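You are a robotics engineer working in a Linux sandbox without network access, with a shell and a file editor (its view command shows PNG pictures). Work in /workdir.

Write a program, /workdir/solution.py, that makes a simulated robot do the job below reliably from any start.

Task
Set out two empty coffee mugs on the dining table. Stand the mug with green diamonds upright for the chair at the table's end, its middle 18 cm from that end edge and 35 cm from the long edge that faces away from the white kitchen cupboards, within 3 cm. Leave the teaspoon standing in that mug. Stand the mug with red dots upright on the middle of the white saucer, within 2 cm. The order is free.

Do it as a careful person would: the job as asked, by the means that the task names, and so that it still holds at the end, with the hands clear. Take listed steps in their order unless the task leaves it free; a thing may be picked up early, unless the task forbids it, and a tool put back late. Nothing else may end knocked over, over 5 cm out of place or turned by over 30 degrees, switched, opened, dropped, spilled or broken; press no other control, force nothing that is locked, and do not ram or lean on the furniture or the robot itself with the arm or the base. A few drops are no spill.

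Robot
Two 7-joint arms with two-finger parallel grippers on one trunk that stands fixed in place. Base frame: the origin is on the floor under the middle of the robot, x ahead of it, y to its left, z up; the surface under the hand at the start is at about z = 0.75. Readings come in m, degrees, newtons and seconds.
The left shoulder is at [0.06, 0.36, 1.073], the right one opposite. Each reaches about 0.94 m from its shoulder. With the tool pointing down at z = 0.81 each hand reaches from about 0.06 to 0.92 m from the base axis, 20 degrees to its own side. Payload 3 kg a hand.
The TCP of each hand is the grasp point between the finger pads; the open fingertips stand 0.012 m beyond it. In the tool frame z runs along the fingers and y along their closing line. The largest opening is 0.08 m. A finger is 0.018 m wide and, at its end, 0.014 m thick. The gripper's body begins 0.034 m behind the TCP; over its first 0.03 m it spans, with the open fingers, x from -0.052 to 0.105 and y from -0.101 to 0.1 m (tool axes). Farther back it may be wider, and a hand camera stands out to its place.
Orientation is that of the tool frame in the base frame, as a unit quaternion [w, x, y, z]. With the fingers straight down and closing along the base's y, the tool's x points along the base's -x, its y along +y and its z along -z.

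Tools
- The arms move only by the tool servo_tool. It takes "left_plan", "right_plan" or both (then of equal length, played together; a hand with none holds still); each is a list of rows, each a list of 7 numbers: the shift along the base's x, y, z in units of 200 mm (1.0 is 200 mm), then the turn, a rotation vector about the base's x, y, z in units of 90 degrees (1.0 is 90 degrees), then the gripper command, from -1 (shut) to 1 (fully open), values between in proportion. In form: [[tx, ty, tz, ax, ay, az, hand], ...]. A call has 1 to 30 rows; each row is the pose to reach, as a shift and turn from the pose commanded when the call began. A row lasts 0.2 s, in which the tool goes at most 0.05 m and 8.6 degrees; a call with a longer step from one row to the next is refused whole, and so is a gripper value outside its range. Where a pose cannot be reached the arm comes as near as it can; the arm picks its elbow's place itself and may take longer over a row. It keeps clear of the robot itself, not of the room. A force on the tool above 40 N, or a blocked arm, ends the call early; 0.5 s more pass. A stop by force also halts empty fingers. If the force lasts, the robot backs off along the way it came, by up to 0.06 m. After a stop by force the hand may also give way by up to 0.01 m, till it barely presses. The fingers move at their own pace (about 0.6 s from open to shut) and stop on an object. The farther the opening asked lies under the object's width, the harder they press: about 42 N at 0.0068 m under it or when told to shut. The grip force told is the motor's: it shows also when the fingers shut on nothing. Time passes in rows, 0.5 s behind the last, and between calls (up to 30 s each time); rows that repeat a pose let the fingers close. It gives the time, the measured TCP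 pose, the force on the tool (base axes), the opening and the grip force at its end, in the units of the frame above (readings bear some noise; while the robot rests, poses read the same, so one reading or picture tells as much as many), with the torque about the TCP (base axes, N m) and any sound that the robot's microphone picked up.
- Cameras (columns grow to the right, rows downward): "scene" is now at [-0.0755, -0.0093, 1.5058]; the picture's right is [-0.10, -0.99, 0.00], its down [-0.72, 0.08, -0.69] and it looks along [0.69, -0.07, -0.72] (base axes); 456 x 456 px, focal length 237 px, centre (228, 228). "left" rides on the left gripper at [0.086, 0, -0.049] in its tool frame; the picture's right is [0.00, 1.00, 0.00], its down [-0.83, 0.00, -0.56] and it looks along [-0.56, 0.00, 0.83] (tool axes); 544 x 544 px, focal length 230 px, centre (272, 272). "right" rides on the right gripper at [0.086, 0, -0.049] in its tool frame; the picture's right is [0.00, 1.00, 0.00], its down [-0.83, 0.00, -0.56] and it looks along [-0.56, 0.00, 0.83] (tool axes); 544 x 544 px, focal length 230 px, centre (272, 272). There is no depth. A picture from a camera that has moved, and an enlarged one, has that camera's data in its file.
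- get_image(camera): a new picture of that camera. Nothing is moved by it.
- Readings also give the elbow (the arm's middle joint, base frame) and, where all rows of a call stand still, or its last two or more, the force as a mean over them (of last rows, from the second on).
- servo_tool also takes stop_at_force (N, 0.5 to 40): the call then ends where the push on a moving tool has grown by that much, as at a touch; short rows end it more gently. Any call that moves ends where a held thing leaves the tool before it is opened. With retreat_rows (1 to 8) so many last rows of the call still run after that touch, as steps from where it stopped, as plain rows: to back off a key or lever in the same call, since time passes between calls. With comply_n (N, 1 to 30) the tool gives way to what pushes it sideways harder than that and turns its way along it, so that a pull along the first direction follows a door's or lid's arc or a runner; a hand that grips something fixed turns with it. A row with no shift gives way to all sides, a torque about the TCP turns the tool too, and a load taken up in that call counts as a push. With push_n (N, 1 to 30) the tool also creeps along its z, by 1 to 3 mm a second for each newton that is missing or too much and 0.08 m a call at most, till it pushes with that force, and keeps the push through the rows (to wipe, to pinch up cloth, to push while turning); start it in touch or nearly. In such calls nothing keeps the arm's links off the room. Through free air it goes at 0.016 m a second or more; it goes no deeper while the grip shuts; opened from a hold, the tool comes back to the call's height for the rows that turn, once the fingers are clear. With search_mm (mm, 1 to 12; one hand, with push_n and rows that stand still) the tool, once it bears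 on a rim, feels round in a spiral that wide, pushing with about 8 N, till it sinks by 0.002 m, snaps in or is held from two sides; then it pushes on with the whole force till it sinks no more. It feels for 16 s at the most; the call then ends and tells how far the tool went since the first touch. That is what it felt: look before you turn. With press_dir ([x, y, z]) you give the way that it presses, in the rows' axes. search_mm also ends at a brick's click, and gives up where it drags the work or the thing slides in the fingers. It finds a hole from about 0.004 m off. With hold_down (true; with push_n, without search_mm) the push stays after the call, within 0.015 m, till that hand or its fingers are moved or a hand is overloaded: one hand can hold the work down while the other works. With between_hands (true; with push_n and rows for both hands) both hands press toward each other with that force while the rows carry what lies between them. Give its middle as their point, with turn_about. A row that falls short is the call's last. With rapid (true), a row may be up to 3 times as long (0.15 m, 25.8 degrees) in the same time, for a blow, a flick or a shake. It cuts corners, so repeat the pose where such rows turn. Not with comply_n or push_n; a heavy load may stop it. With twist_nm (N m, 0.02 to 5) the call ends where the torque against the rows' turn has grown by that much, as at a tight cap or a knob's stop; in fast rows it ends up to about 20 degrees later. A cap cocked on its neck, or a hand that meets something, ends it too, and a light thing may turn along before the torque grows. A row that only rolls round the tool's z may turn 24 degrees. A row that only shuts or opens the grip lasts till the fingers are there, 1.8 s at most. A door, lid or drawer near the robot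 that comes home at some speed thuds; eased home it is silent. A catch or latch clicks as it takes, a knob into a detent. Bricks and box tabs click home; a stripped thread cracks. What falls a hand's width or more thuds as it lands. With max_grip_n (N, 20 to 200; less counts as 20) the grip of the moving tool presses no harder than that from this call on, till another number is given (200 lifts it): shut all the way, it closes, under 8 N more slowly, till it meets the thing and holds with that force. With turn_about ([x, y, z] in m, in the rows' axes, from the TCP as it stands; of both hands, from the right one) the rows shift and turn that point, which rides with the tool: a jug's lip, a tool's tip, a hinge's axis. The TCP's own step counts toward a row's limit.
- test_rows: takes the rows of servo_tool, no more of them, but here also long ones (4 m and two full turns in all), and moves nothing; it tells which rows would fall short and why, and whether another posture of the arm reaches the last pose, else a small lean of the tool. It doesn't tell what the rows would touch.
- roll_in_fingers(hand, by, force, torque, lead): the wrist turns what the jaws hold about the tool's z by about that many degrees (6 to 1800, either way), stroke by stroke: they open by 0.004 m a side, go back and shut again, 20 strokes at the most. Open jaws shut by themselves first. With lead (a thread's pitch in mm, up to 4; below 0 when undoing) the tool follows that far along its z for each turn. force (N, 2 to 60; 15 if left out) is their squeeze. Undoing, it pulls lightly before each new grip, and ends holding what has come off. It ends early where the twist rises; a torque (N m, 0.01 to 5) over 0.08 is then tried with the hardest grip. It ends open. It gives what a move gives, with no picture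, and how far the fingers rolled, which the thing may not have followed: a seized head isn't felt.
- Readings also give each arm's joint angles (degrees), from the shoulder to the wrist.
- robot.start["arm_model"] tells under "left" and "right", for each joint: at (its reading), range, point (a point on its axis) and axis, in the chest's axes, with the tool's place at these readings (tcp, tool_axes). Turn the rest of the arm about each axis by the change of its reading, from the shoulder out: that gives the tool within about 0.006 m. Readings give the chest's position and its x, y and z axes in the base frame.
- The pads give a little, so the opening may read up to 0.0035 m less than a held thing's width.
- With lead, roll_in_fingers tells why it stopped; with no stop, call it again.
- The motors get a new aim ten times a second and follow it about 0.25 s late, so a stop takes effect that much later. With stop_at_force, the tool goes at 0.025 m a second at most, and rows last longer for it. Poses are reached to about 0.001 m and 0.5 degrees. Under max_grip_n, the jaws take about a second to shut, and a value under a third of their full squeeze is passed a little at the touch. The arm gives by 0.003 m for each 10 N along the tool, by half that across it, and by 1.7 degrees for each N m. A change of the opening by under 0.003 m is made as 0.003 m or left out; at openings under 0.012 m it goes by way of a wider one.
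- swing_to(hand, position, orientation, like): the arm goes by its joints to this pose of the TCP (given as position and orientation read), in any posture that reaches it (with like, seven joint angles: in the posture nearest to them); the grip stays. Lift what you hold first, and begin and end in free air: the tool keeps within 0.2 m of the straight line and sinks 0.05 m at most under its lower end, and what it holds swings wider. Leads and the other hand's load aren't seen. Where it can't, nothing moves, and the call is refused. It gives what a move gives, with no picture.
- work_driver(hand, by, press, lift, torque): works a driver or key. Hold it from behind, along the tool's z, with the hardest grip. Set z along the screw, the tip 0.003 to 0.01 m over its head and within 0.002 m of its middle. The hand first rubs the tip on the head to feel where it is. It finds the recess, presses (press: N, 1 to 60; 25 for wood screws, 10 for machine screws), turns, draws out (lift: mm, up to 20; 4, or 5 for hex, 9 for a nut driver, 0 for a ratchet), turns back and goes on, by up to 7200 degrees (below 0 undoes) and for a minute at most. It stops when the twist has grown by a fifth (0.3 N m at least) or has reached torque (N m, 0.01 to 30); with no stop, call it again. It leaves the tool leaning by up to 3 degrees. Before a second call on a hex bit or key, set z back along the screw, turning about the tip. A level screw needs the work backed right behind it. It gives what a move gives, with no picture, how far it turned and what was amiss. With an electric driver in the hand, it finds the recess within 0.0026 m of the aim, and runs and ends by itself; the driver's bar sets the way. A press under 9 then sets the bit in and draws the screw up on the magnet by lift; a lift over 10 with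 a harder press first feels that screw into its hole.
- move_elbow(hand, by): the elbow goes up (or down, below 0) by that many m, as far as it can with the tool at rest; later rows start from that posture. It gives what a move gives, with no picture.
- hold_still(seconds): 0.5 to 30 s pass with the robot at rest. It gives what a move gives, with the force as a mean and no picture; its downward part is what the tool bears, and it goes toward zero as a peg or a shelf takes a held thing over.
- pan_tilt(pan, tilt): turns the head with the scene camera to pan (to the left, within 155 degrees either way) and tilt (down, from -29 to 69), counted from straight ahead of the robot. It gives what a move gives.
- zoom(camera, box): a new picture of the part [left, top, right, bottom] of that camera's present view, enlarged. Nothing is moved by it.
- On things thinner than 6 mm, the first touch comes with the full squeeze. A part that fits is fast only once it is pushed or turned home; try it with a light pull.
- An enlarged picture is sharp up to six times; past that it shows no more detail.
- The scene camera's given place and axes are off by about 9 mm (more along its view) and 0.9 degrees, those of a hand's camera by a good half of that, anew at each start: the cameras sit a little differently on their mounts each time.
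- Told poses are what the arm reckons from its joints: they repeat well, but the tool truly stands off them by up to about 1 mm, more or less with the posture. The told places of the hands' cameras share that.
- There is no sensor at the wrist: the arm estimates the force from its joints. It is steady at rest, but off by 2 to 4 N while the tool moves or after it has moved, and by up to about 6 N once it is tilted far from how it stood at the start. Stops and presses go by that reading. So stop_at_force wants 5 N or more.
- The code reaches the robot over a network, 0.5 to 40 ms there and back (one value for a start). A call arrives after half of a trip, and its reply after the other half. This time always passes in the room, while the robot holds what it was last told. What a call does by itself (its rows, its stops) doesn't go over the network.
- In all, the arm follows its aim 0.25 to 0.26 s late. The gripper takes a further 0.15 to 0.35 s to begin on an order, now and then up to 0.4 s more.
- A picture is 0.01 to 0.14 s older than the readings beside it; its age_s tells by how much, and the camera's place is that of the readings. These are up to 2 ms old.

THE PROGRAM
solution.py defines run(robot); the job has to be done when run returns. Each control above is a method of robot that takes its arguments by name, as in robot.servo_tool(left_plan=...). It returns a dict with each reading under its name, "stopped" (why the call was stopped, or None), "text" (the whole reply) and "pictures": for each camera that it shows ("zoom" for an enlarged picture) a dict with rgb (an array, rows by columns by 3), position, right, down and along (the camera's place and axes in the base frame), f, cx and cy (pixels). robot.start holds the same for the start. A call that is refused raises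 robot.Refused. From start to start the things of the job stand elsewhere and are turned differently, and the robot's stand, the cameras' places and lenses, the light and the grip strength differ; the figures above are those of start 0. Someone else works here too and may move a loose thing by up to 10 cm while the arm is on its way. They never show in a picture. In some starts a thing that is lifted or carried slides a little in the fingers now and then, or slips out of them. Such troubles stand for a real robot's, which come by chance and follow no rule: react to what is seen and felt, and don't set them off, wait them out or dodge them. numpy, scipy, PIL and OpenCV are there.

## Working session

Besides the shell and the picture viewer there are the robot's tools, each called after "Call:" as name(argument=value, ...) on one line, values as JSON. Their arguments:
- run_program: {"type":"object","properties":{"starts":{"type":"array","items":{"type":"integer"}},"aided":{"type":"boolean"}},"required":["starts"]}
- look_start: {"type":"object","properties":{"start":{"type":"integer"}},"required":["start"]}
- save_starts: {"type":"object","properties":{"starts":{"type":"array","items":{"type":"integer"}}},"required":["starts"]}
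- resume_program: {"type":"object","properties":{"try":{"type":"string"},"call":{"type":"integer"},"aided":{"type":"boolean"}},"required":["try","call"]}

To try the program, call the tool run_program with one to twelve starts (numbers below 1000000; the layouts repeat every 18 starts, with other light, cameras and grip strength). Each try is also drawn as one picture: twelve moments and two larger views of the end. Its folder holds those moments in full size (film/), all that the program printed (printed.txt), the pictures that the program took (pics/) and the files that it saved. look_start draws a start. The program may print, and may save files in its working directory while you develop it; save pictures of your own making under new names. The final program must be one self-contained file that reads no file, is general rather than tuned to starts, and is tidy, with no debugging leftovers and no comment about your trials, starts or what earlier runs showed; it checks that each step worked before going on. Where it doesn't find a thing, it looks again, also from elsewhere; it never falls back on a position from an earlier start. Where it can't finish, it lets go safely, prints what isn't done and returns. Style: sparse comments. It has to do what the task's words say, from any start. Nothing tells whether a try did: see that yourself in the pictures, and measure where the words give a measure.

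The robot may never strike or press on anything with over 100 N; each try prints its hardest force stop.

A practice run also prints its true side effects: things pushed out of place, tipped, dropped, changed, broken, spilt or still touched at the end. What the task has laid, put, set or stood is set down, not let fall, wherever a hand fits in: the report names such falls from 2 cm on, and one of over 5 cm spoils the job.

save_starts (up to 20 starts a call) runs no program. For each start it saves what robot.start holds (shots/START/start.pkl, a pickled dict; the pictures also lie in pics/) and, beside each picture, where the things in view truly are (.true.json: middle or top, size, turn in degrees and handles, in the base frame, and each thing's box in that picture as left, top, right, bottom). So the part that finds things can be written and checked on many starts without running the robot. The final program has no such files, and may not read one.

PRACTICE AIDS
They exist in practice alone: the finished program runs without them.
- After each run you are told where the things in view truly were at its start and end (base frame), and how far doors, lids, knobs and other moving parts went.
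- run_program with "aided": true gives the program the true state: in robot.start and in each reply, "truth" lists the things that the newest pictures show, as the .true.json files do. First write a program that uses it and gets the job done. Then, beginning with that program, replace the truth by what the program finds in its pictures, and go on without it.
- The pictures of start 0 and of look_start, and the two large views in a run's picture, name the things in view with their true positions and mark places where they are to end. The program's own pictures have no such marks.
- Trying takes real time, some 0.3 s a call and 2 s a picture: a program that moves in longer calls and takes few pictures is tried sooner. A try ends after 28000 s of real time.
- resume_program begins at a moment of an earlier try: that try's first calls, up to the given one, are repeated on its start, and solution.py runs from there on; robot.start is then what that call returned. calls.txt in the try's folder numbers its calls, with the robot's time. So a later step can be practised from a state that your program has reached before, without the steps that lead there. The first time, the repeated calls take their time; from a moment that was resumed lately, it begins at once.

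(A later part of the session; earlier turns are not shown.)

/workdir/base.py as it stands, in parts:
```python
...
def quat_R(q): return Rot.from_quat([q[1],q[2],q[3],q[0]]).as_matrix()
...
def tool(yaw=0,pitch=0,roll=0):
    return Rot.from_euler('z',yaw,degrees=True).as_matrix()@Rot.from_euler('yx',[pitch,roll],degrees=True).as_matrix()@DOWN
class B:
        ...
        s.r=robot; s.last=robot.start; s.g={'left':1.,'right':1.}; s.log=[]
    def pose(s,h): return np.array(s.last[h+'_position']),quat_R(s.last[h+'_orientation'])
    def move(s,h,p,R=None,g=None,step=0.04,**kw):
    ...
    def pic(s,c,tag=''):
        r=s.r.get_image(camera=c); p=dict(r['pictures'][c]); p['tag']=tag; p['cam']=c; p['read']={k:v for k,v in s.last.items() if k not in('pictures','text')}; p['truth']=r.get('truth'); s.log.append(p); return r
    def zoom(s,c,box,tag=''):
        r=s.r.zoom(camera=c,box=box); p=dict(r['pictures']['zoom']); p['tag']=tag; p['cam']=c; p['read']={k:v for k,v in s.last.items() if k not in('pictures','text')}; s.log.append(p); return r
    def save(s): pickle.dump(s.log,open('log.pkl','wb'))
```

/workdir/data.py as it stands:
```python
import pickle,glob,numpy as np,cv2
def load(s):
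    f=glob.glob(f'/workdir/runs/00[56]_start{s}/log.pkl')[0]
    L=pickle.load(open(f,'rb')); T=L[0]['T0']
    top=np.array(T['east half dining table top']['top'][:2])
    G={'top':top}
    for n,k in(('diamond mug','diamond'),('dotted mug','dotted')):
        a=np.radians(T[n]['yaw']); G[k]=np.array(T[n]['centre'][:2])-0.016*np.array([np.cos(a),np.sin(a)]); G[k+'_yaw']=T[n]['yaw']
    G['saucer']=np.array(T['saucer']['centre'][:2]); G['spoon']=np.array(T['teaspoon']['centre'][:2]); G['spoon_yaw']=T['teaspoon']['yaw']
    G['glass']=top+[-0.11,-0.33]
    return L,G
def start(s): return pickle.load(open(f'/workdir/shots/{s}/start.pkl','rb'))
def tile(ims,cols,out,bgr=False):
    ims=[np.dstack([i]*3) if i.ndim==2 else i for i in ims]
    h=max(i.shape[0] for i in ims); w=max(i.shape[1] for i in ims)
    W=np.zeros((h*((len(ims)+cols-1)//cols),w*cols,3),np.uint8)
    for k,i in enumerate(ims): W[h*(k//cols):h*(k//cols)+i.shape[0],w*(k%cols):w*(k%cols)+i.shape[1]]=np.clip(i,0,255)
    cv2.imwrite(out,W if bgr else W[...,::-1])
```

View /tmp/m.png

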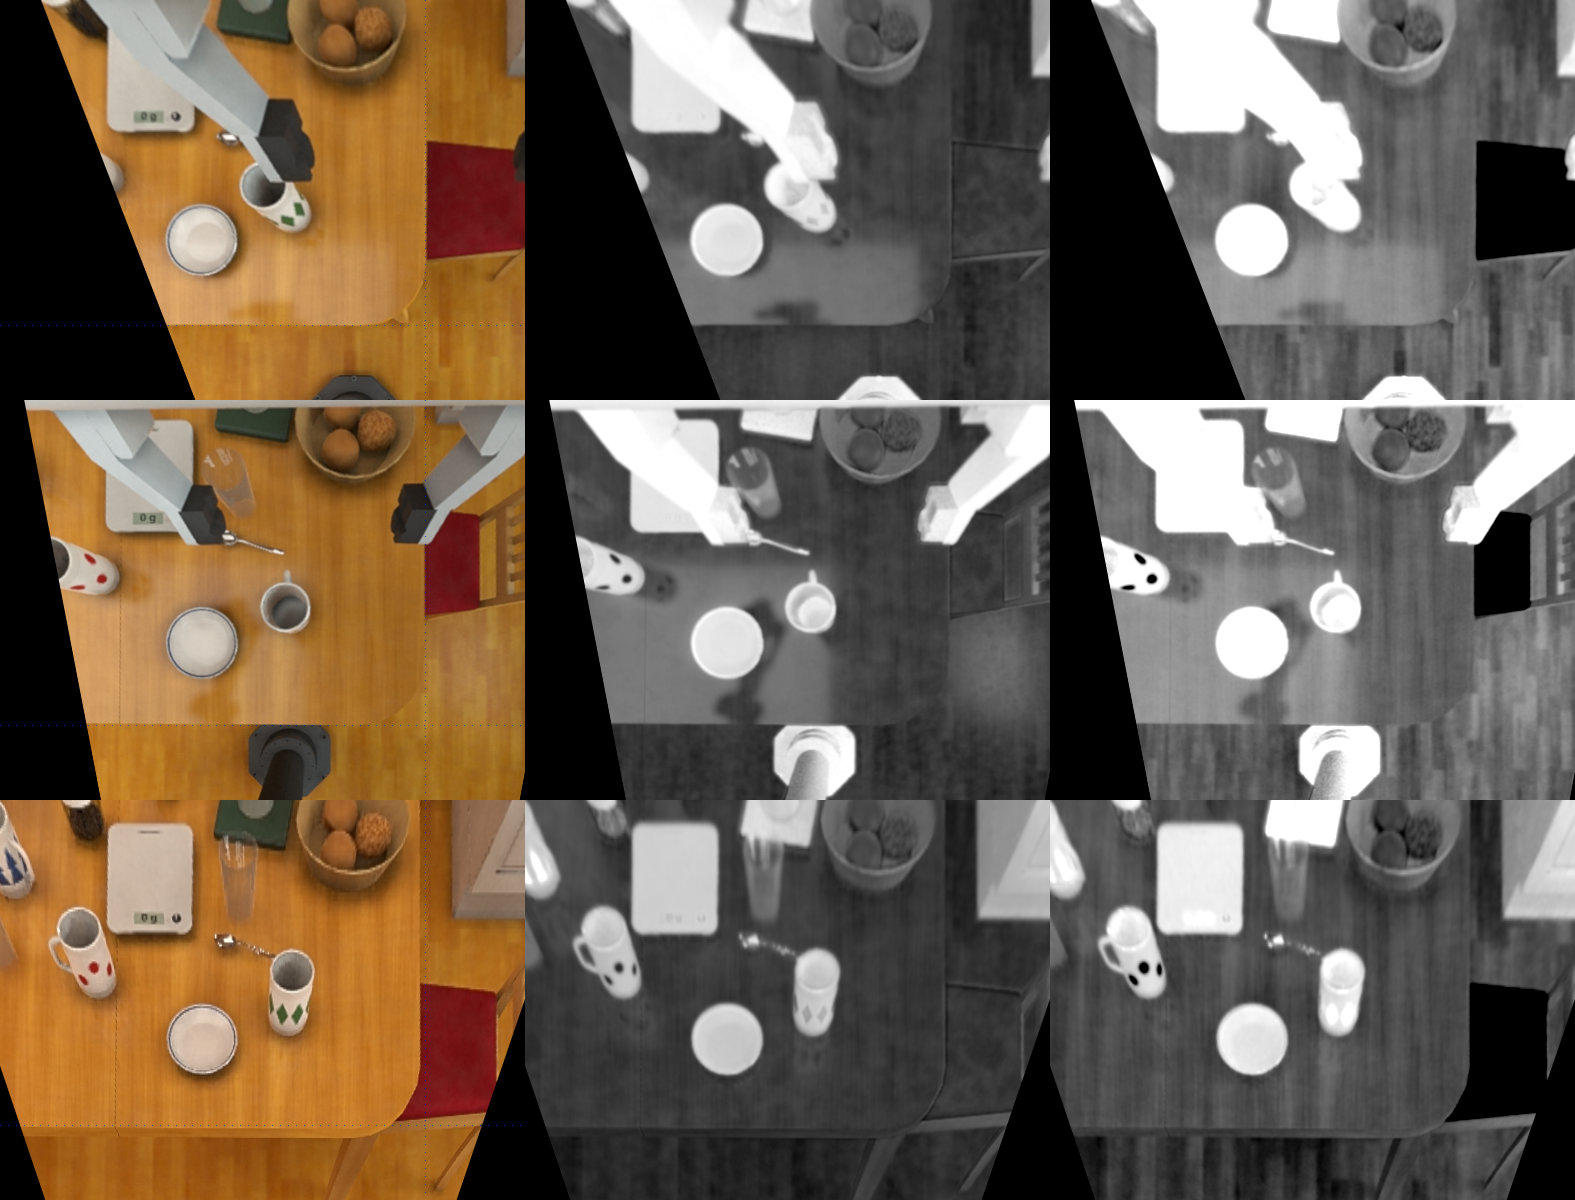

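```bash
cd /workdir; cat > /tmp/cal.py <<'E'
import sys; sys.path.insert(0,'/workdir')
from data import *
from base import *
from scipy.optimize import least_squares
from scipy.ndimage import map_coordinates
np.set_printoptions(precision=2,suppress=True,linewidth=150)
def cam(p,e):
    M=np.stack([p['right'],p['down'],p['along']],1)
    return p['position']+M@e[:3]*1e-3, M@Rot.from_rotvec(e[3:],degrees=True).as_matrix()
def proj(p,e,X):
    c,M=cam(p,e); d=(X-c)@M
    return p['f']*d[...,:2]/d[...,2:]+[p['cx'],p['cy']]
def back(p,e,uv,z):
    c,M=cam(p,e); d=np.c_[(uv-[p['cx'],p['cy']])/p['f'],np.ones(len(uv))]@M.T
    return c+d*((z-c[2])/d[:,2])[:,None]
def edges(p,e,c,r,z,rng):
    f=p['rgb'].astype(np.float32); W=p.setdefault('W',cv2.GaussianBlur(f[...,2]-0.3*f[...,0],(0,0),0.7)); Q=p.setdefault('Q',cv2.GaussianBlur((f[...,2]+2)/(f[...,0]+2),(0,0),0.7))
    a=np.linspace(0,2*np.pi,90,endpoint=False); u=np.c_[np.cos(a),np.sin(a),0*a]
    P=np.r_[c,z]+r*u; q=proj(p,e,P); t=np.roll(q,-1,0)-np.roll(q,1,0); n=np.c_[t[:,1],-t[:,0]]; n/=np.linalg.norm(n,axis=1)[:,None]
    if np.mean(np.sum(n*(q-q.mean(0)),1))<0: n=-n
    s=np.arange(-rng,rng+.01,.25); out=[]
    for qi,ni in zip(q,n):
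        if not(10<qi[0]<534 and 10<qi[1]<325): continue
        pts=qi+s[:,None]*ni-0.5
        v=map_coordinates(Q,[pts[:,1],pts[:,0]],order=1)
        if v[-1]>0.5 or v[0]<0.65: continue
        k=np.argmin(np.gradient(v)); out.append(pts[k]+0.5)
    return np.array(out).reshape(-1,2)
res={}
geo=np.array([0.0685,0.771,0.0395,0.837])
D={s:load(s) for s in range(18)}
E={(s,h):np.zeros(6) for s in D for h in('left','right')}
for it,rng in enumerate([12,5,3,3]):
    obs={}
    for (s,h),e in E.items():
        L,G=D[s]; o=[]
        for p in L:
            if p['cam']!=h: continue
            for n,gi in(('saucer',0),('diamond',2),('dotted',2)):
                uv=edges(p,e,G[n],geo[gi],geo[gi+1],rng)
                if len(uv)>8: o.append((p,uv,G[n],gi))
        obs[s,h]=o
        def r(e,geo=geo,o=o):
            return np.concatenate([(np.linalg.norm(back(p,e,uv,geo[gi+1])[:,:2]-c,axis=1)-geo[gi])*1e3 for p,uv,c,gi in o]+[e[:3]*.1,e[3:]*1])
        E[s,h]=least_squares(r,e,loss='cauchy',f_scale=0.7).x
    def rg(g):
        return np.concatenate([(np.linalg.norm(back(p,E[k],uv,g[gi+1])[:,:2]-c,axis=1)-g[gi])*1e3 for k,o in obs.items() for p,uv,c,gi in o])
    geo=least_squares(rg,geo,loss='cauchy',f_scale=0.7,x_scale=1e-3).x
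    print(geo*1000,np.median(abs(rg(geo))))
A=np.array(list(E.values())); print(A[:8]); print(A.mean(0),A.std(0),abs(A).max(0))
pickle.dump(E,open('/tmp/E.pkl','wb'))
E
python3 /tmp/cal.py
```

```text
[ 70.   768.93  40.1  836.46] 0.889257157818471
[ 70.27 768.39  40.14 836.71] 0.5891144393613129
[ 70.38 768.1   40.12 836.99] 0.5052917579371972
[ 70.43 767.9   40.12 837.16] 0.4836706160393084
[[ 3.82  1.36 15.49  0.15 -1.24  0.04]
 [ 7.56  1.07  4.77  0.   -0.4  -0.15]
 [-2.03  1.33  6.31  0.26 -0.38 -0.03]
 [-3.43 -4.05  4.96  0.22  0.25 -0.43]
 [ 5.96 -4.6   0.14 -0.4   0.08 -0.69]
 [ 0.53 -2.52  3.16  0.8   0.05  0.72]
 [-0.07 -2.84  9.48  0.31 -0.17  0.09]
 [-4.16 -1.78  6.93  0.92 -0.   -0.39]]
[-0.05  0.15  2.18  0.04 -0.07  0.09] [3.05 2.87 5.25 0.4  0.39 0.39] [ 7.56  6.49 15.49  0.92  1.24  0.85]
```

```bash
cd /workdir; cat > /tmp/pad.py <<'E'
import sys; sys.path.insert(0,'/workdir')
from data import *
o=[]
for s,h in[(0,'left'),(0,'right'),(1,'left'),(5,'right'),(8,'left'),(14,'right')]:
    L,G=load(s); ps=[p for p in L[:6] if p['cam']==h]+[start(s)['pictures'][h]]
    V=[cv2.GaussianBlur(p['rgb'].astype(np.float32),(0,0),0.7).max(2) for p in ps]
    V=[v/np.median(v[:300]) for v in V]
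    m=np.max(V,0)
    for im in (ps[1]['rgb'],m*200,np.median(V,0)*200):
        o.append(cv2.resize(np.hstack([im[320:450,70:200],im[320:450,330:460]]).astype(np.float32),None,fx=2,fy=2))
tile(o,3,'/tmp/m.png')
E
python3 /tmp/pad.py
```

```text
(no output)
```

View /tmp/m.png

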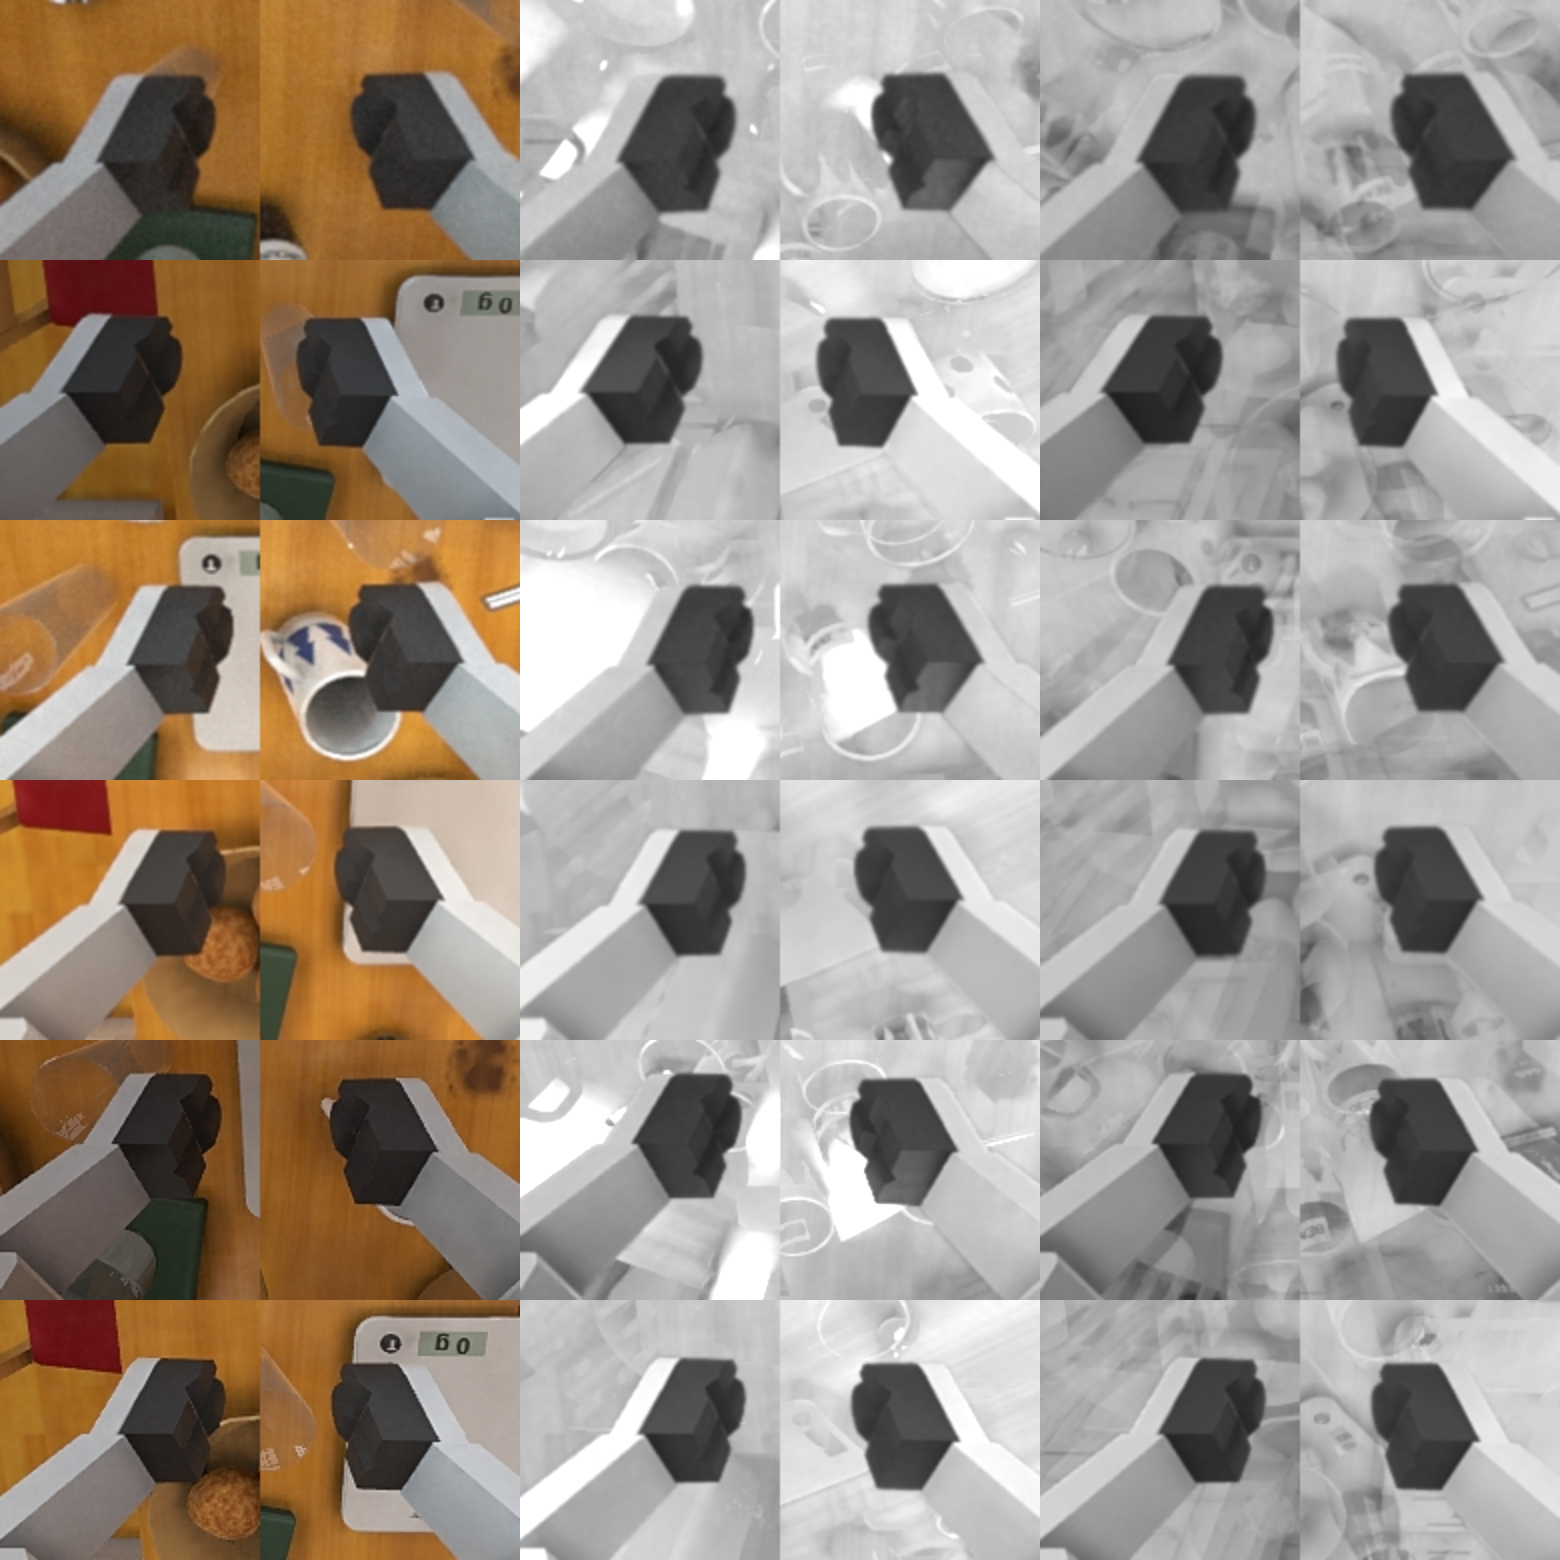

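```bash
cd /workdir; cat > /tmp/pad2.py <<'E'
import sys; sys.path.insert(0,'/workdir')
from data import *
from base import *
from scipy.optimize import least_squares
np.set_printoptions(precision=2,suppress=True,linewidth=150)
E=pickle.load(open('/tmp/E.pkl','rb'))
def cam(p,e):
    M=np.stack([p['right'],p['down'],p['along']],1)
    return p['position']+M@e[:3]*1e-3, M@Rot.from_rotvec(e[3:],degrees=True).as_matrix()
def proj(p,e,X):
    c,M=cam(p,e); d=(X-c)@M
    return p['f']*d[...,:2]/d[...,2:]+[p['cx'],p['cy']]
def back(p,e,uv,z):
    c,M=cam(p,e); d=np.c_[(uv-[p['cx'],p['cy']])/p['f'],np.ones(len(uv))]@M.T
    return c+d*((z-c[2])/d[:,2])[:,None]
C={}
for (s,h) in E:
    L,G=load(s); ps=[p for p in L[:6] if p['cam']==h]+[start(s)['pictures'][h]]
    V=[cv2.GaussianBlur(p['rgb'].astype(np.float32),(0,0),0.7).max(2) for p in ps]
    m=np.max([v/np.median(v[:300]) for v in V],0)
    b=cv2.morphologyEx((m<0.55).astype(np.uint8),cv2.MORPH_OPEN,np.ones((5,5)))
    n,lab,st,ce=cv2.connectedComponentsWithStats(b)
    ks=[min(range(1,n),key=lambda k:np.hypot(*(ce[k]-u))+1000*(st[k,4]<1000)) for u in([135,382],[385,382])]
    C[s,h]=(ce[ks]+0.5,st[ks,4],ps[0],L,G)
print(np.array([np.r_[c[0].ravel(),c[1]] for c in C.values()])[:4], np.array([c[1] for c in C.values()]).min(),np.array([c[1] for c in C.values()]).max())
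def pads(p,h,g):
    P=np.array(p['read'][h+'_position']);R=quat_R(p['read'][h+'_orientation'])
    return P+np.array([[g[0],-g[1],g[2]],[g[0],g[1],g[2]]])@R.T
def padsc(p,g):
    M=np.stack([p['right'],p['down'],p['along']],1)
    return p['position']+np.array([[-g[0],g[1],g[2]],[g[0],g[1],g[2]]])@M.T
for name,fn,g0 in(('tool',lambda p,h,g:pads(p,h,g),[0,.045,0.003]),('cam',lambda p,h,g:padsc(p,g),[0.045,0.04,0.09])):
    r=lambda g:np.concatenate([(proj(c[2],E[k],fn(c[2],k[1],g))-c[0]).ravel() for k,c in C.items()])
    g=least_squares(r,g0,x_scale=1e-3).x; print(name,g*1000,r(g).std())
    g=least_squares(lambda x:r([x[0],0.045,x[1]] if name=='tool' else [0.045,x[0],x[1]]),[0,0.003] if name=='tool' else [0.04,0.09],x_scale=1e-3).x
    g=[g[0],0.045,g[1]] if name=='tool' else [0.045,*g]; print(np.array(g)*1000,r(g).std())
    errs=[];e0=[]
    for k,c in C.items():
        p=c[2]
        e=least_squares(lambda e:np.r_[(proj(p,e,fn(p,k[1],g))-c[0]).ravel()/0.5,e[:3]/[3,3,5],e[3:]/.4],np.zeros(6)).x
        row=[];r0=[]
        for q in c[3]:
            if q['cam']!=k[1]: continue
            X=np.r_[c[4]['diamond' if k[1]=='right' else 'dotted'],0.838][None]
            uv=proj(q,E[k],X); row.append((back(q,e,uv,0.838)-X)[0,:2]); r0.append((back(q,np.zeros(6),uv,0.838)-X)[0,:2])
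        errs.append(row[:4]); e0.append(r0[:4])
    errs=np.array(errs)*1e3; print('mean',errs.mean(0).ravel(),'std',errs.std(0).ravel(),'max',abs(errs).max(0).ravel()); print('uncal std',np.array(e0).std(0).ravel()*1e3)
E
python3 /tmp/pad2.py
```

```text
[[ 150.47  391.46  404.07  390.15 2814.   2818.  ]
 [ 133.56  379.24  371.39  380.53 2645.   2241.  ]
 [ 162.3   384.16  401.07  381.76 2359.   2373.  ]
 [ 157.9   395.47  397.4   395.68 2459.   2527.  ]] 1469 3068
tool [-9.49 49.85  8.76] 2.92188070596845
[-0.5  45.    3.45] 3.0725107638066214
mean [-0.2   0.01  0.19 -0.05  0.2   0.02  0.1  -0.4 ] std [2.82 2.29 1.87 1.38 1.77 2.5  1.01 0.62] max [6.12 6.03 3.98 3.37 3.57 6.1  2.4  2.25]
uncal std [5.8  4.94 4.12 3.57 4.07 6.42 3.82 3.68]
cam [ 49.82  46.42 101.47] 2.8722333843496126
[45.   41.99 92.08] 3.0439182835861964
mean [-0.28  1.18  0.16  1.03  0.11  0.5   0.1   0.56] std [2.72 2.19 1.84 1.31 1.92 2.3  1.02 0.62] max [6.68 5.51 4.39 4.32 4.8  5.99 1.89 1.57]
uncal std [5.8  4.94 4.12 3.57 4.07 6.42 3.82 3.68]
```

```bash
cd /workdir; cat base.py > solution.py; cat >> solution.py <<'E'
def pr(t,r,h):
    print(t,r['stopped'],r[h+'_position'],r[h+'_ft_force'],r[h+'_wrist_torque'],r[h+'_gripper_width'],r[h+'_grasp_force'],r[h+'_joint angles'],[(k,v) for k,v in r.items() if 'sound' in k or 'heard' in k])
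def tr(robot,n):
    r=robot.get_image(camera='scene')
    for t in r.get('truth',[]) or robot.hold_still(seconds=0.5)['truth']:
        if t['name']==n: print('   ',t)
def run(robot):
    b=B(robot)
    T={t['name']:t for t in robot.start['truth']}
    h='right'
    b.move('left',[0.5,0.35,1.1],tool())
    c=np.array(T['diamond mug']['centre'][:2])-[0.016,0]
    g=np.r_[c+[0,-0.0375],0.820]
    pr('hover',b.move(h,g+[0,0,0.1],tool(),g=-0.1),h)
    pr('down',b.move(h,g,step=0.01,stop_at_force=8),h)
    b.pic(h,'at')
    pr('close',b.move(h,g,g=-1),h)
    pr('still',robot.hold_still(seconds=0.5),h)
    b.pic(h,'closed'); tr(robot,'diamond mug')
    pr('lift',b.move(h,g+[0,0,0.03],step=0.01),h)
    pr('still',robot.hold_still(seconds=0.5),h)
    b.pic(h,'held'); tr(robot,'diamond mug')
    goal=np.array(T['east half dining table top']['top'][:2])+[-0.21,-0.52]
    g2=np.r_[goal+[0,-0.0375],0.820]
    pr('carry',b.move(h,g2+[0,0,0.03],step=0.02),h)
    b.pic(h,'held2'); tr(robot,'diamond mug')
    pr('low',b.move(h,g2+[0,0,0.008],step=0.01),h)
    pr('touch',b.move(h,g2+[0,0,-0.008],step=0.0015,stop_at_force=6),h)
    pr('open',b.move(h,b.pose(h)[0],g=-0.1),h)
    pr('up',b.move(h,g2+[0,0,0.15]),h)
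    b.pic(h,'placed'); tr(robot,'diamond mug')
    t=T['teaspoon']; a=np.radians(t['yaw']); d=np.array([np.cos(a),np.sin(a),0])
    R=tool(t['yaw']-180,30)
    g=np.r_[t['centre'][:2],0.75+0.012*np.cos(np.radians(30))+0.009*np.sin(np.radians(30))]-d*0.040
    b.move(h,g+[0,0,0.15],tool(-45,0))
    pr('hover',b.move(h,g+[0,0,0.12],R,g=-0.3),h)
    b.pic(h,'spoon'); b.zoom(h,[136,100,408,372],'spoon')
    pr('low',b.move(h,g+[0,0,0.012],step=0.02,stop_at_force=10),h)
    pr('touch',b.move(h,g+[0,0,-0.006],step=0.001,stop_at_force=6),h)
    pr('back',b.move(h,b.pose(h)[0]+[0,0,0.001]),h)
    b.pic(h,'at')
    pr('close',b.move(h,b.pose(h)[0],g=-1),h)
    b.pic(h,'closed'); tr(robot,'teaspoon')
    pr('lift',b.move(h,g+[0,0,0.16],step=0.02),h)
    b.pic(h,'held'); tr(robot,'teaspoon')
    b.move(h,[0.6,-0.1,1.0],tool(0,0))
    b.move('left',[0.56,0.12,1.05],tool(-90,-40)); b.pic('left','side'); b.zoom('left',[152,120,392,360],'side')
    b.save()
E
```

```text
(no output)
```

Call:
run_program(starts=[4], aided=true)

```text
start 4: the program ran to its end; ended at 43 s after 39 calls; force stops 0; side effects: none; picture: runs/007_start4/film.png
truly, at the start (base frame, m): diamond mug middle [0.544, -0.145, 0.794], turned 0.0 degrees; east half dining table top top [0.96, 0.3, 0.75], turned -90.0 degrees; teaspoon middle [0.745, -0.056, 0.757], turned 96.0 degrees; dotted mug middle [0.738, 0.131, 0.794], turned 90.0 degrees; saucer middle [0.535, 0.026, 0.761], turned 14.0 degrees; drinking glass middle [0.75, 0.45, 0.795], turned -90.0 degrees; kitchen scale tare button middle [0.814, 0.095, 0.769], slid to -0.0 (shut 0.0, open 0.002)
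truly, at the end (base frame, m): diamond mug middle [0.765, -0.222, 0.794], turned 4.0 degrees; east half dining table top top [0.96, 0.3, 0.75], turned -90.0 degrees; teaspoon middle [0.77, -0.132, 0.757], turned 119.0 degrees; dotted mug middle [0.738, 0.131, 0.794], turned 90.0 degrees; saucer middle [0.535, 0.026, 0.761], turned 14.0 degrees; drinking glass middle [0.85, -0.03, 0.795], turned -90.0 degrees; kitchen scale tare button middle [0.814, 0.095, 0.769], slid to -0.0 (shut 0.0, open 0.002); cardamom bun middle [0.939, -0.227, 0.775]; kitchen scale middle [0.9, 0.15, 0.759], turned -90.0 degrees; soda maker head middle [1.044, -0.06, 1.047], slid to 0.0002 (shut 0.0, open 0.052)
truly, parts that move: kitchen scale tare button slides from 0 (shut) to 2 (open) mm: -0 at the start, -0 to -0 on the way, -0 at the end; candle lighter igniter slides from 0 (shut) to 3 (open) mm: -0 at the start, -0 to -0 on the way, -0 at the end; candle lighter gas slider slides from 0 (shut) to 12 (open) mm: 0 at the start, 0 to 0 on the way, 0 at the end; soda maker head slides from 0 (shut) to 52 (open) mm: 0.2 at the start, 0.2 to 0.2 on the way, 0.2 at the end
p_z': [0.777, 0.867]}
carry None [0.7493, -0.2576, 0.8502] [0.0, -0.4, -2.5] [-0.04, -0.02, -0.12] 0.0055 28.3 [4.2, 41.3, 5.0, 91.4, -4.5, 47.4, 11.0] []
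    {'name': 'diamond mug', 'centre': [0.764, -0.221, 0.824], 'size': [0.111, 0.079, 0.088], 'yaw': 4.0, 'tilt': 1, 'foot_top_z': [0.779, 0.868]}
low None [0.7502, -0.2579, 0.8279] [1.7, -1.0, -2.3] [0.0, 0.35, -0.04] 0.0055 27.8 [4.4, 43.7, 4.8, 90.9, -4.7, 45.5, 11.1] []
touch stopped in row 8 (right hand): the force on the tool changed by as much as was asked; the commanded pose now lies on the row's line, as far along as the tool got [0.7507, -0.2576, 0.8211] [1.2, -0.8, -0.9] [0.11, 0.34, -0.01] 0.0055 28.4 [4.3, 44.5, 4.8, 90.6, -4.6, 45.0, 11.0] []
open None [0.7507, -0.2575, 0.8212] [1.0, -1.0, 0.8] [0.11, 0.33, 0.0] 0.0363 0.0 [4.3, 44.5, 4.8, 90.6, -4.6, 45.0, 11.0] []
up None [0.7496, -0.2575, 0.9698] [2.0, -0.8, -0.1] [-0.04, 0.28, -0.06] 0.0363 0.0 [3.9, 31.6, 5.6, 88.8, -3.2, 59.6, 10.2] []
    {'name': 'diamond mug', 'centre': [0.765, -0.222, 0.794], 'size': [0.111, 0.079, 0.088], 'yaw': 4.0, 'tilt': 0, 'foot_top_z': [0.75, 0.838]}
hover None [0.7493, -0.0963, 0.8853] [1.5, -1.1, 0.7] [0.03, 0.19, -0.11] 0.0283 0.0 [9.0, 44.5, 8.5, 83.6, 30.8, 51.2, 79.7] []
low None [0.7496, -0.0958, 0.7767] [2.5, -0.2, 1.5] [-0.04, 0.19, 0.11] 0.0283 0.1 [9.2, 56.3, 9.3, 79.5, 32.1, 44.5, 75.0] []
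touch stopped in row 15 (right hand): the force on the tool changed by as much as was asked; the commanded pose now lies on the row's line, as far along as the tool got [0.7491, -0.0966, 0.7652] [0.3, -1.0, 2.2] [0.03, -0.11, -0.03] 0.0283 0.1 [9.3, 57.6, 9.3, 78.8, 32.1, 44.0, 74.6] []
back None [0.7489, -0.0953, 0.7663] [1.3, -0.9, 1.0] [0.08, -0.05, 0.0] 0.0283 0.2 [9.3, 57.5, 9.3, 78.9, 32.1, 43.9, 74.7] []
close None [0.749, -0.0963, 0.7662] [1.0, -1.1, 1.9] [0.03, -0.06, 0.0] 0.0073 28.2 [9.2, 57.5, 9.3, 79.0, 32.2, 43.9, 74.6] []
    {'name': 'teaspoon', 'centre': [0.745, -0.056, 0.757], 'size': [0.14, 0.029, 0.014], 'yaw': 96.0, 'tilt': 1, 'foot_top_z': [0.75, 0.765], 'handles': [[0.747, -0.075, 0.757]]}
lift stopped in row 8 (right hand): the held thing left the tool; the commanded pose is now the measured one [0.7485, -0.0956, 0.9254] [1.2, -0.3, 1.6] [-0.06, -0.09, 0.01] 0.0 19.6 [9.4, 40.9, 7.9, 83.6, 30.3, 54.4, 81.6] []
    {'name': 'teaspoon', 'centre': [0.77, -0.132, 0.757], 'size': [0.14, 0.029, 0.014], 'yaw': 119.0, 'tilt': 4, 'foot_top_z': [0.749, 0.766], 'handles': [[0.779, -0.149, 0.757]]}
```

```bash
cd /workdir; head -9 runs/007_start4/printed.txt | cut -c1-220; cat runs/007_start4/calls.txt | tr '\n' ';'; python3 -c "
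from data import *
L=pickle.load(open('runs/007_start4/log.pkl','rb')); print([p['tag'] for p in L]); tile([L[i]['rgb'] for i in (0,2,3,5,7,8)],3,'/tmp/m.png')"
```

```text
hover None [0.527, -0.1823, 0.9204] [0.8, -1.3, 0.4] [0.16, 0.16, 0.0] 0.0363 0.2 [10.7, 5.5, 10.1, 136.6, -1.6, 38.2, 22.0] []
down None [0.5286, -0.1826, 0.8196] [1.3, -1.4, 0.9] [-0.01, 0.19, 0.04] 0.0363 0.1 [12.0, 19.5, 7.9, 136.6, -6.3, 24.4, 25.2] []
close None [0.5281, -0.183, 0.821] [1.2, -2.1, 3.2] [0.1, 0.18, 0.02] 0.0055 27.8 [11.8, 19.2, 8.1, 136.9, -5.9, 24.3, 24.9] []
still None [0.5281, -0.183, 0.821] [1.7, -2.1, 3.1] [0.1, 0.17, 0.0] 0.0055 28.1 [11.8, 19.2, 8.1, 136.9, -5.9, 24.3, 24.9] []
    {'name': 'diamond mug', 'centre': [0.542, -0.146, 0.794], 'size': [0.111, 0.079, 0.088], 'yaw': 4.0, 'tilt': 0, 'foot_top_z': [0.75, 0.839]}
lift None [0.5282, -0.182, 0.849] [1.0, -1.0, -2.9] [0.0, 0.13, -0.12] 0.0055 28.0 [11.6, 15.1, 8.7, 137.1, -5.0, 28.4, 24.5] []
still None [0.5283, -0.1821, 0.8488] [1.0, -1.0, -2.9] [-0.01, 0.13, -0.12] 0.0055 28.0 [11.6, 15.1, 8.7, 137.1, -5.1, 28.3, 24.5] []
    {'name': 'diamond mug', 'centre': [0.542, -0.146, 0.822], 'size': [0.111, 0.079, 0.088], 'yaw': 4.0, 'tilt': 1, 'foot_top_z': [0.777, 0.867]}
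carry None [0.7493, -0.2576, 0.8502] [0.0, -0.4, -2.5] [-0.04, -0.02, -0.12] 0.0055 28.3 [4.2, 41.3, 5.0, 91.4, -4.5, 47.4, 11.0] []
1 1.4 s servo_tool;2 2.9 s servo_tool;3 7.4 s servo_tool;4 7.4 s get_image;5 8.6 s servo_tool;6 9.6 s hold_still;7 9.6 s get_image;8 9.6 s get_image;9 10.8 s servo_tool;10 11.8 s hold_still;11 11.8 s get_image;12 11.8 s get_image;13 14.8 s servo_tool;14 14.8 s get_image;15 14.8 s get_image;16 15.9 s servo_tool;17 18.1 s servo_tool;18 19.2 s servo_tool;19 20.6 s servo_tool;20 20.6 s get_image;21 20.6 s get_image;22 22.5 s servo_tool;23 24.6 s servo_tool;24 24.6 s get_image;25 24.6 s zoom;26 29.5 s servo_tool;27 32.9 s servo_tool;28 33.6 s servo_tool;29 33.6 s get_image;30 34.8 s servo_tool;31 34.8 s get_image;32 34.8 s get_image;33 36.9 s servo_tool;34 36.9 s get_image;35 36.9 s get_image;36 40.0 s servo_tool;37 43.4 s servo_tool;38 43.4 s get_image;39 43.4 s zoom;['at', 'closed', 'held', 'held2', 'placed', 'spoon', 'spoon', 'at', 'closed', 'held', 'side', 'side']
```

View /tmp/m.png

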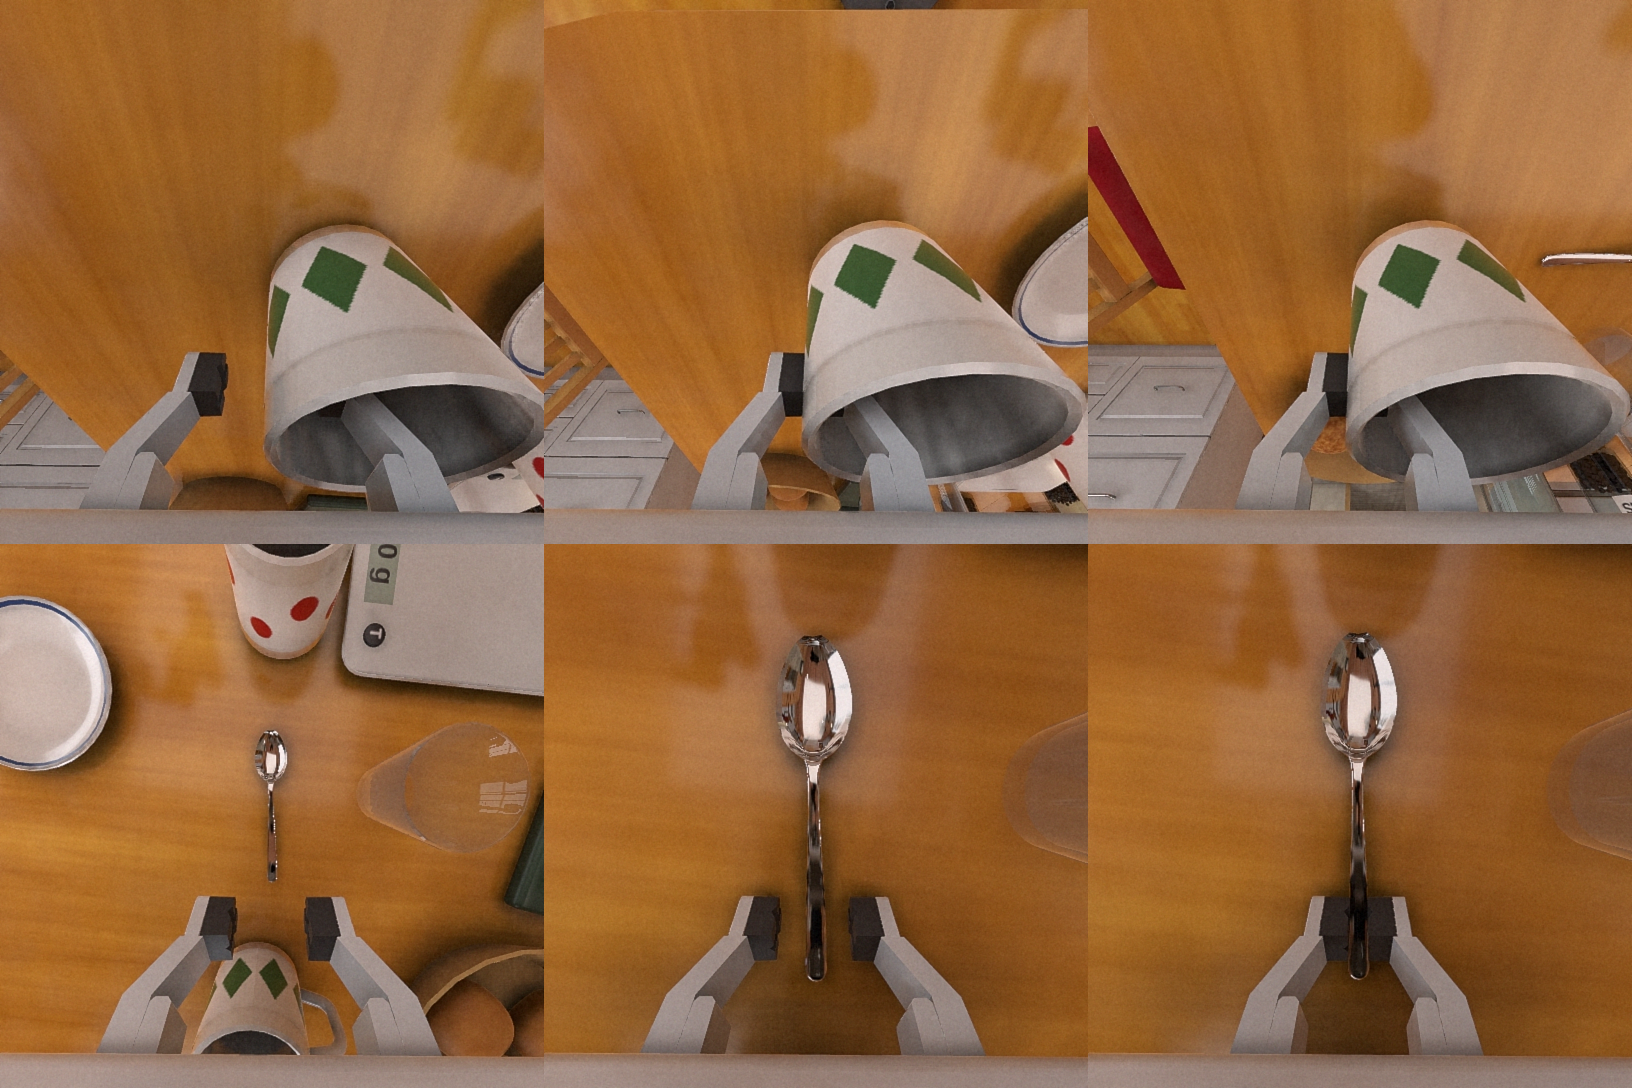

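```bash
cd /workdir; cat base.py > solution.py; cat >> solution.py <<'E'
def pr(t,r,h):
    s=[x for x in r.get('truth',[]) if x['name']=='teaspoon']
    print(t,(r['stopped'] or '')[:50],r[h+'_position'],r[h+'_gripper_width'],r[h+'_grasp_force'],[(x['centre'],x['yaw'],x['tilt'],x['foot_top_z']) for x in s])
def run(robot):
    b=B(robot)
    T={t['name']:t for t in robot.start['truth']}
    h='right'
    b.move('left',[0.5,0.35,1.1],tool())
    t=T['teaspoon']; a=np.radians(t['yaw']); d=np.array([np.cos(a),np.sin(a),0])
    R=tool(t['yaw']-180,30)
    g=np.r_[t['centre'][:2],0.75+0.012*np.cos(np.radians(30))+0.009*np.sin(np.radians(30))]-d*0.040
    b.move(h,g+[0,0,0.2],tool(-45,0))
    b.move(h,g+[0,0,0.12],R,g=-0.3)
    b.pic(h,'spoon')
    pr('low',b.move(h,g+[0,0,0.012],step=0.02,stop_at_force=10),h)
    pr('touch',b.move(h,g+[0,0,0.001],step=0.002),h)
    pr('close',b.move(h,b.pose(h)[0],g=-1),h)
    b.pic(h,'closed')
    for z in (0.005,0.015,0.03,0.06,0.1,0.16):
        pr('lift',b.move(h,g+[0,0,z],step=0.01),h)
    b.pic(h,'held')
    pr('m',b.move(h,[0.6,-0.1,1.0],step=0.02),h)
    pr('m',b.move(h,[0.6,-0.1,1.0],tool(0,30)),h)
    b.move('left',[0.55,0.12,1.05],tool(-90,-40)); b.pic('left','side'); b.zoom('left',[152,120,392,360],'side')
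    pr('s',robot.hold_still(seconds=1),h)
    b.save()
E
```

```text
(no output)
```

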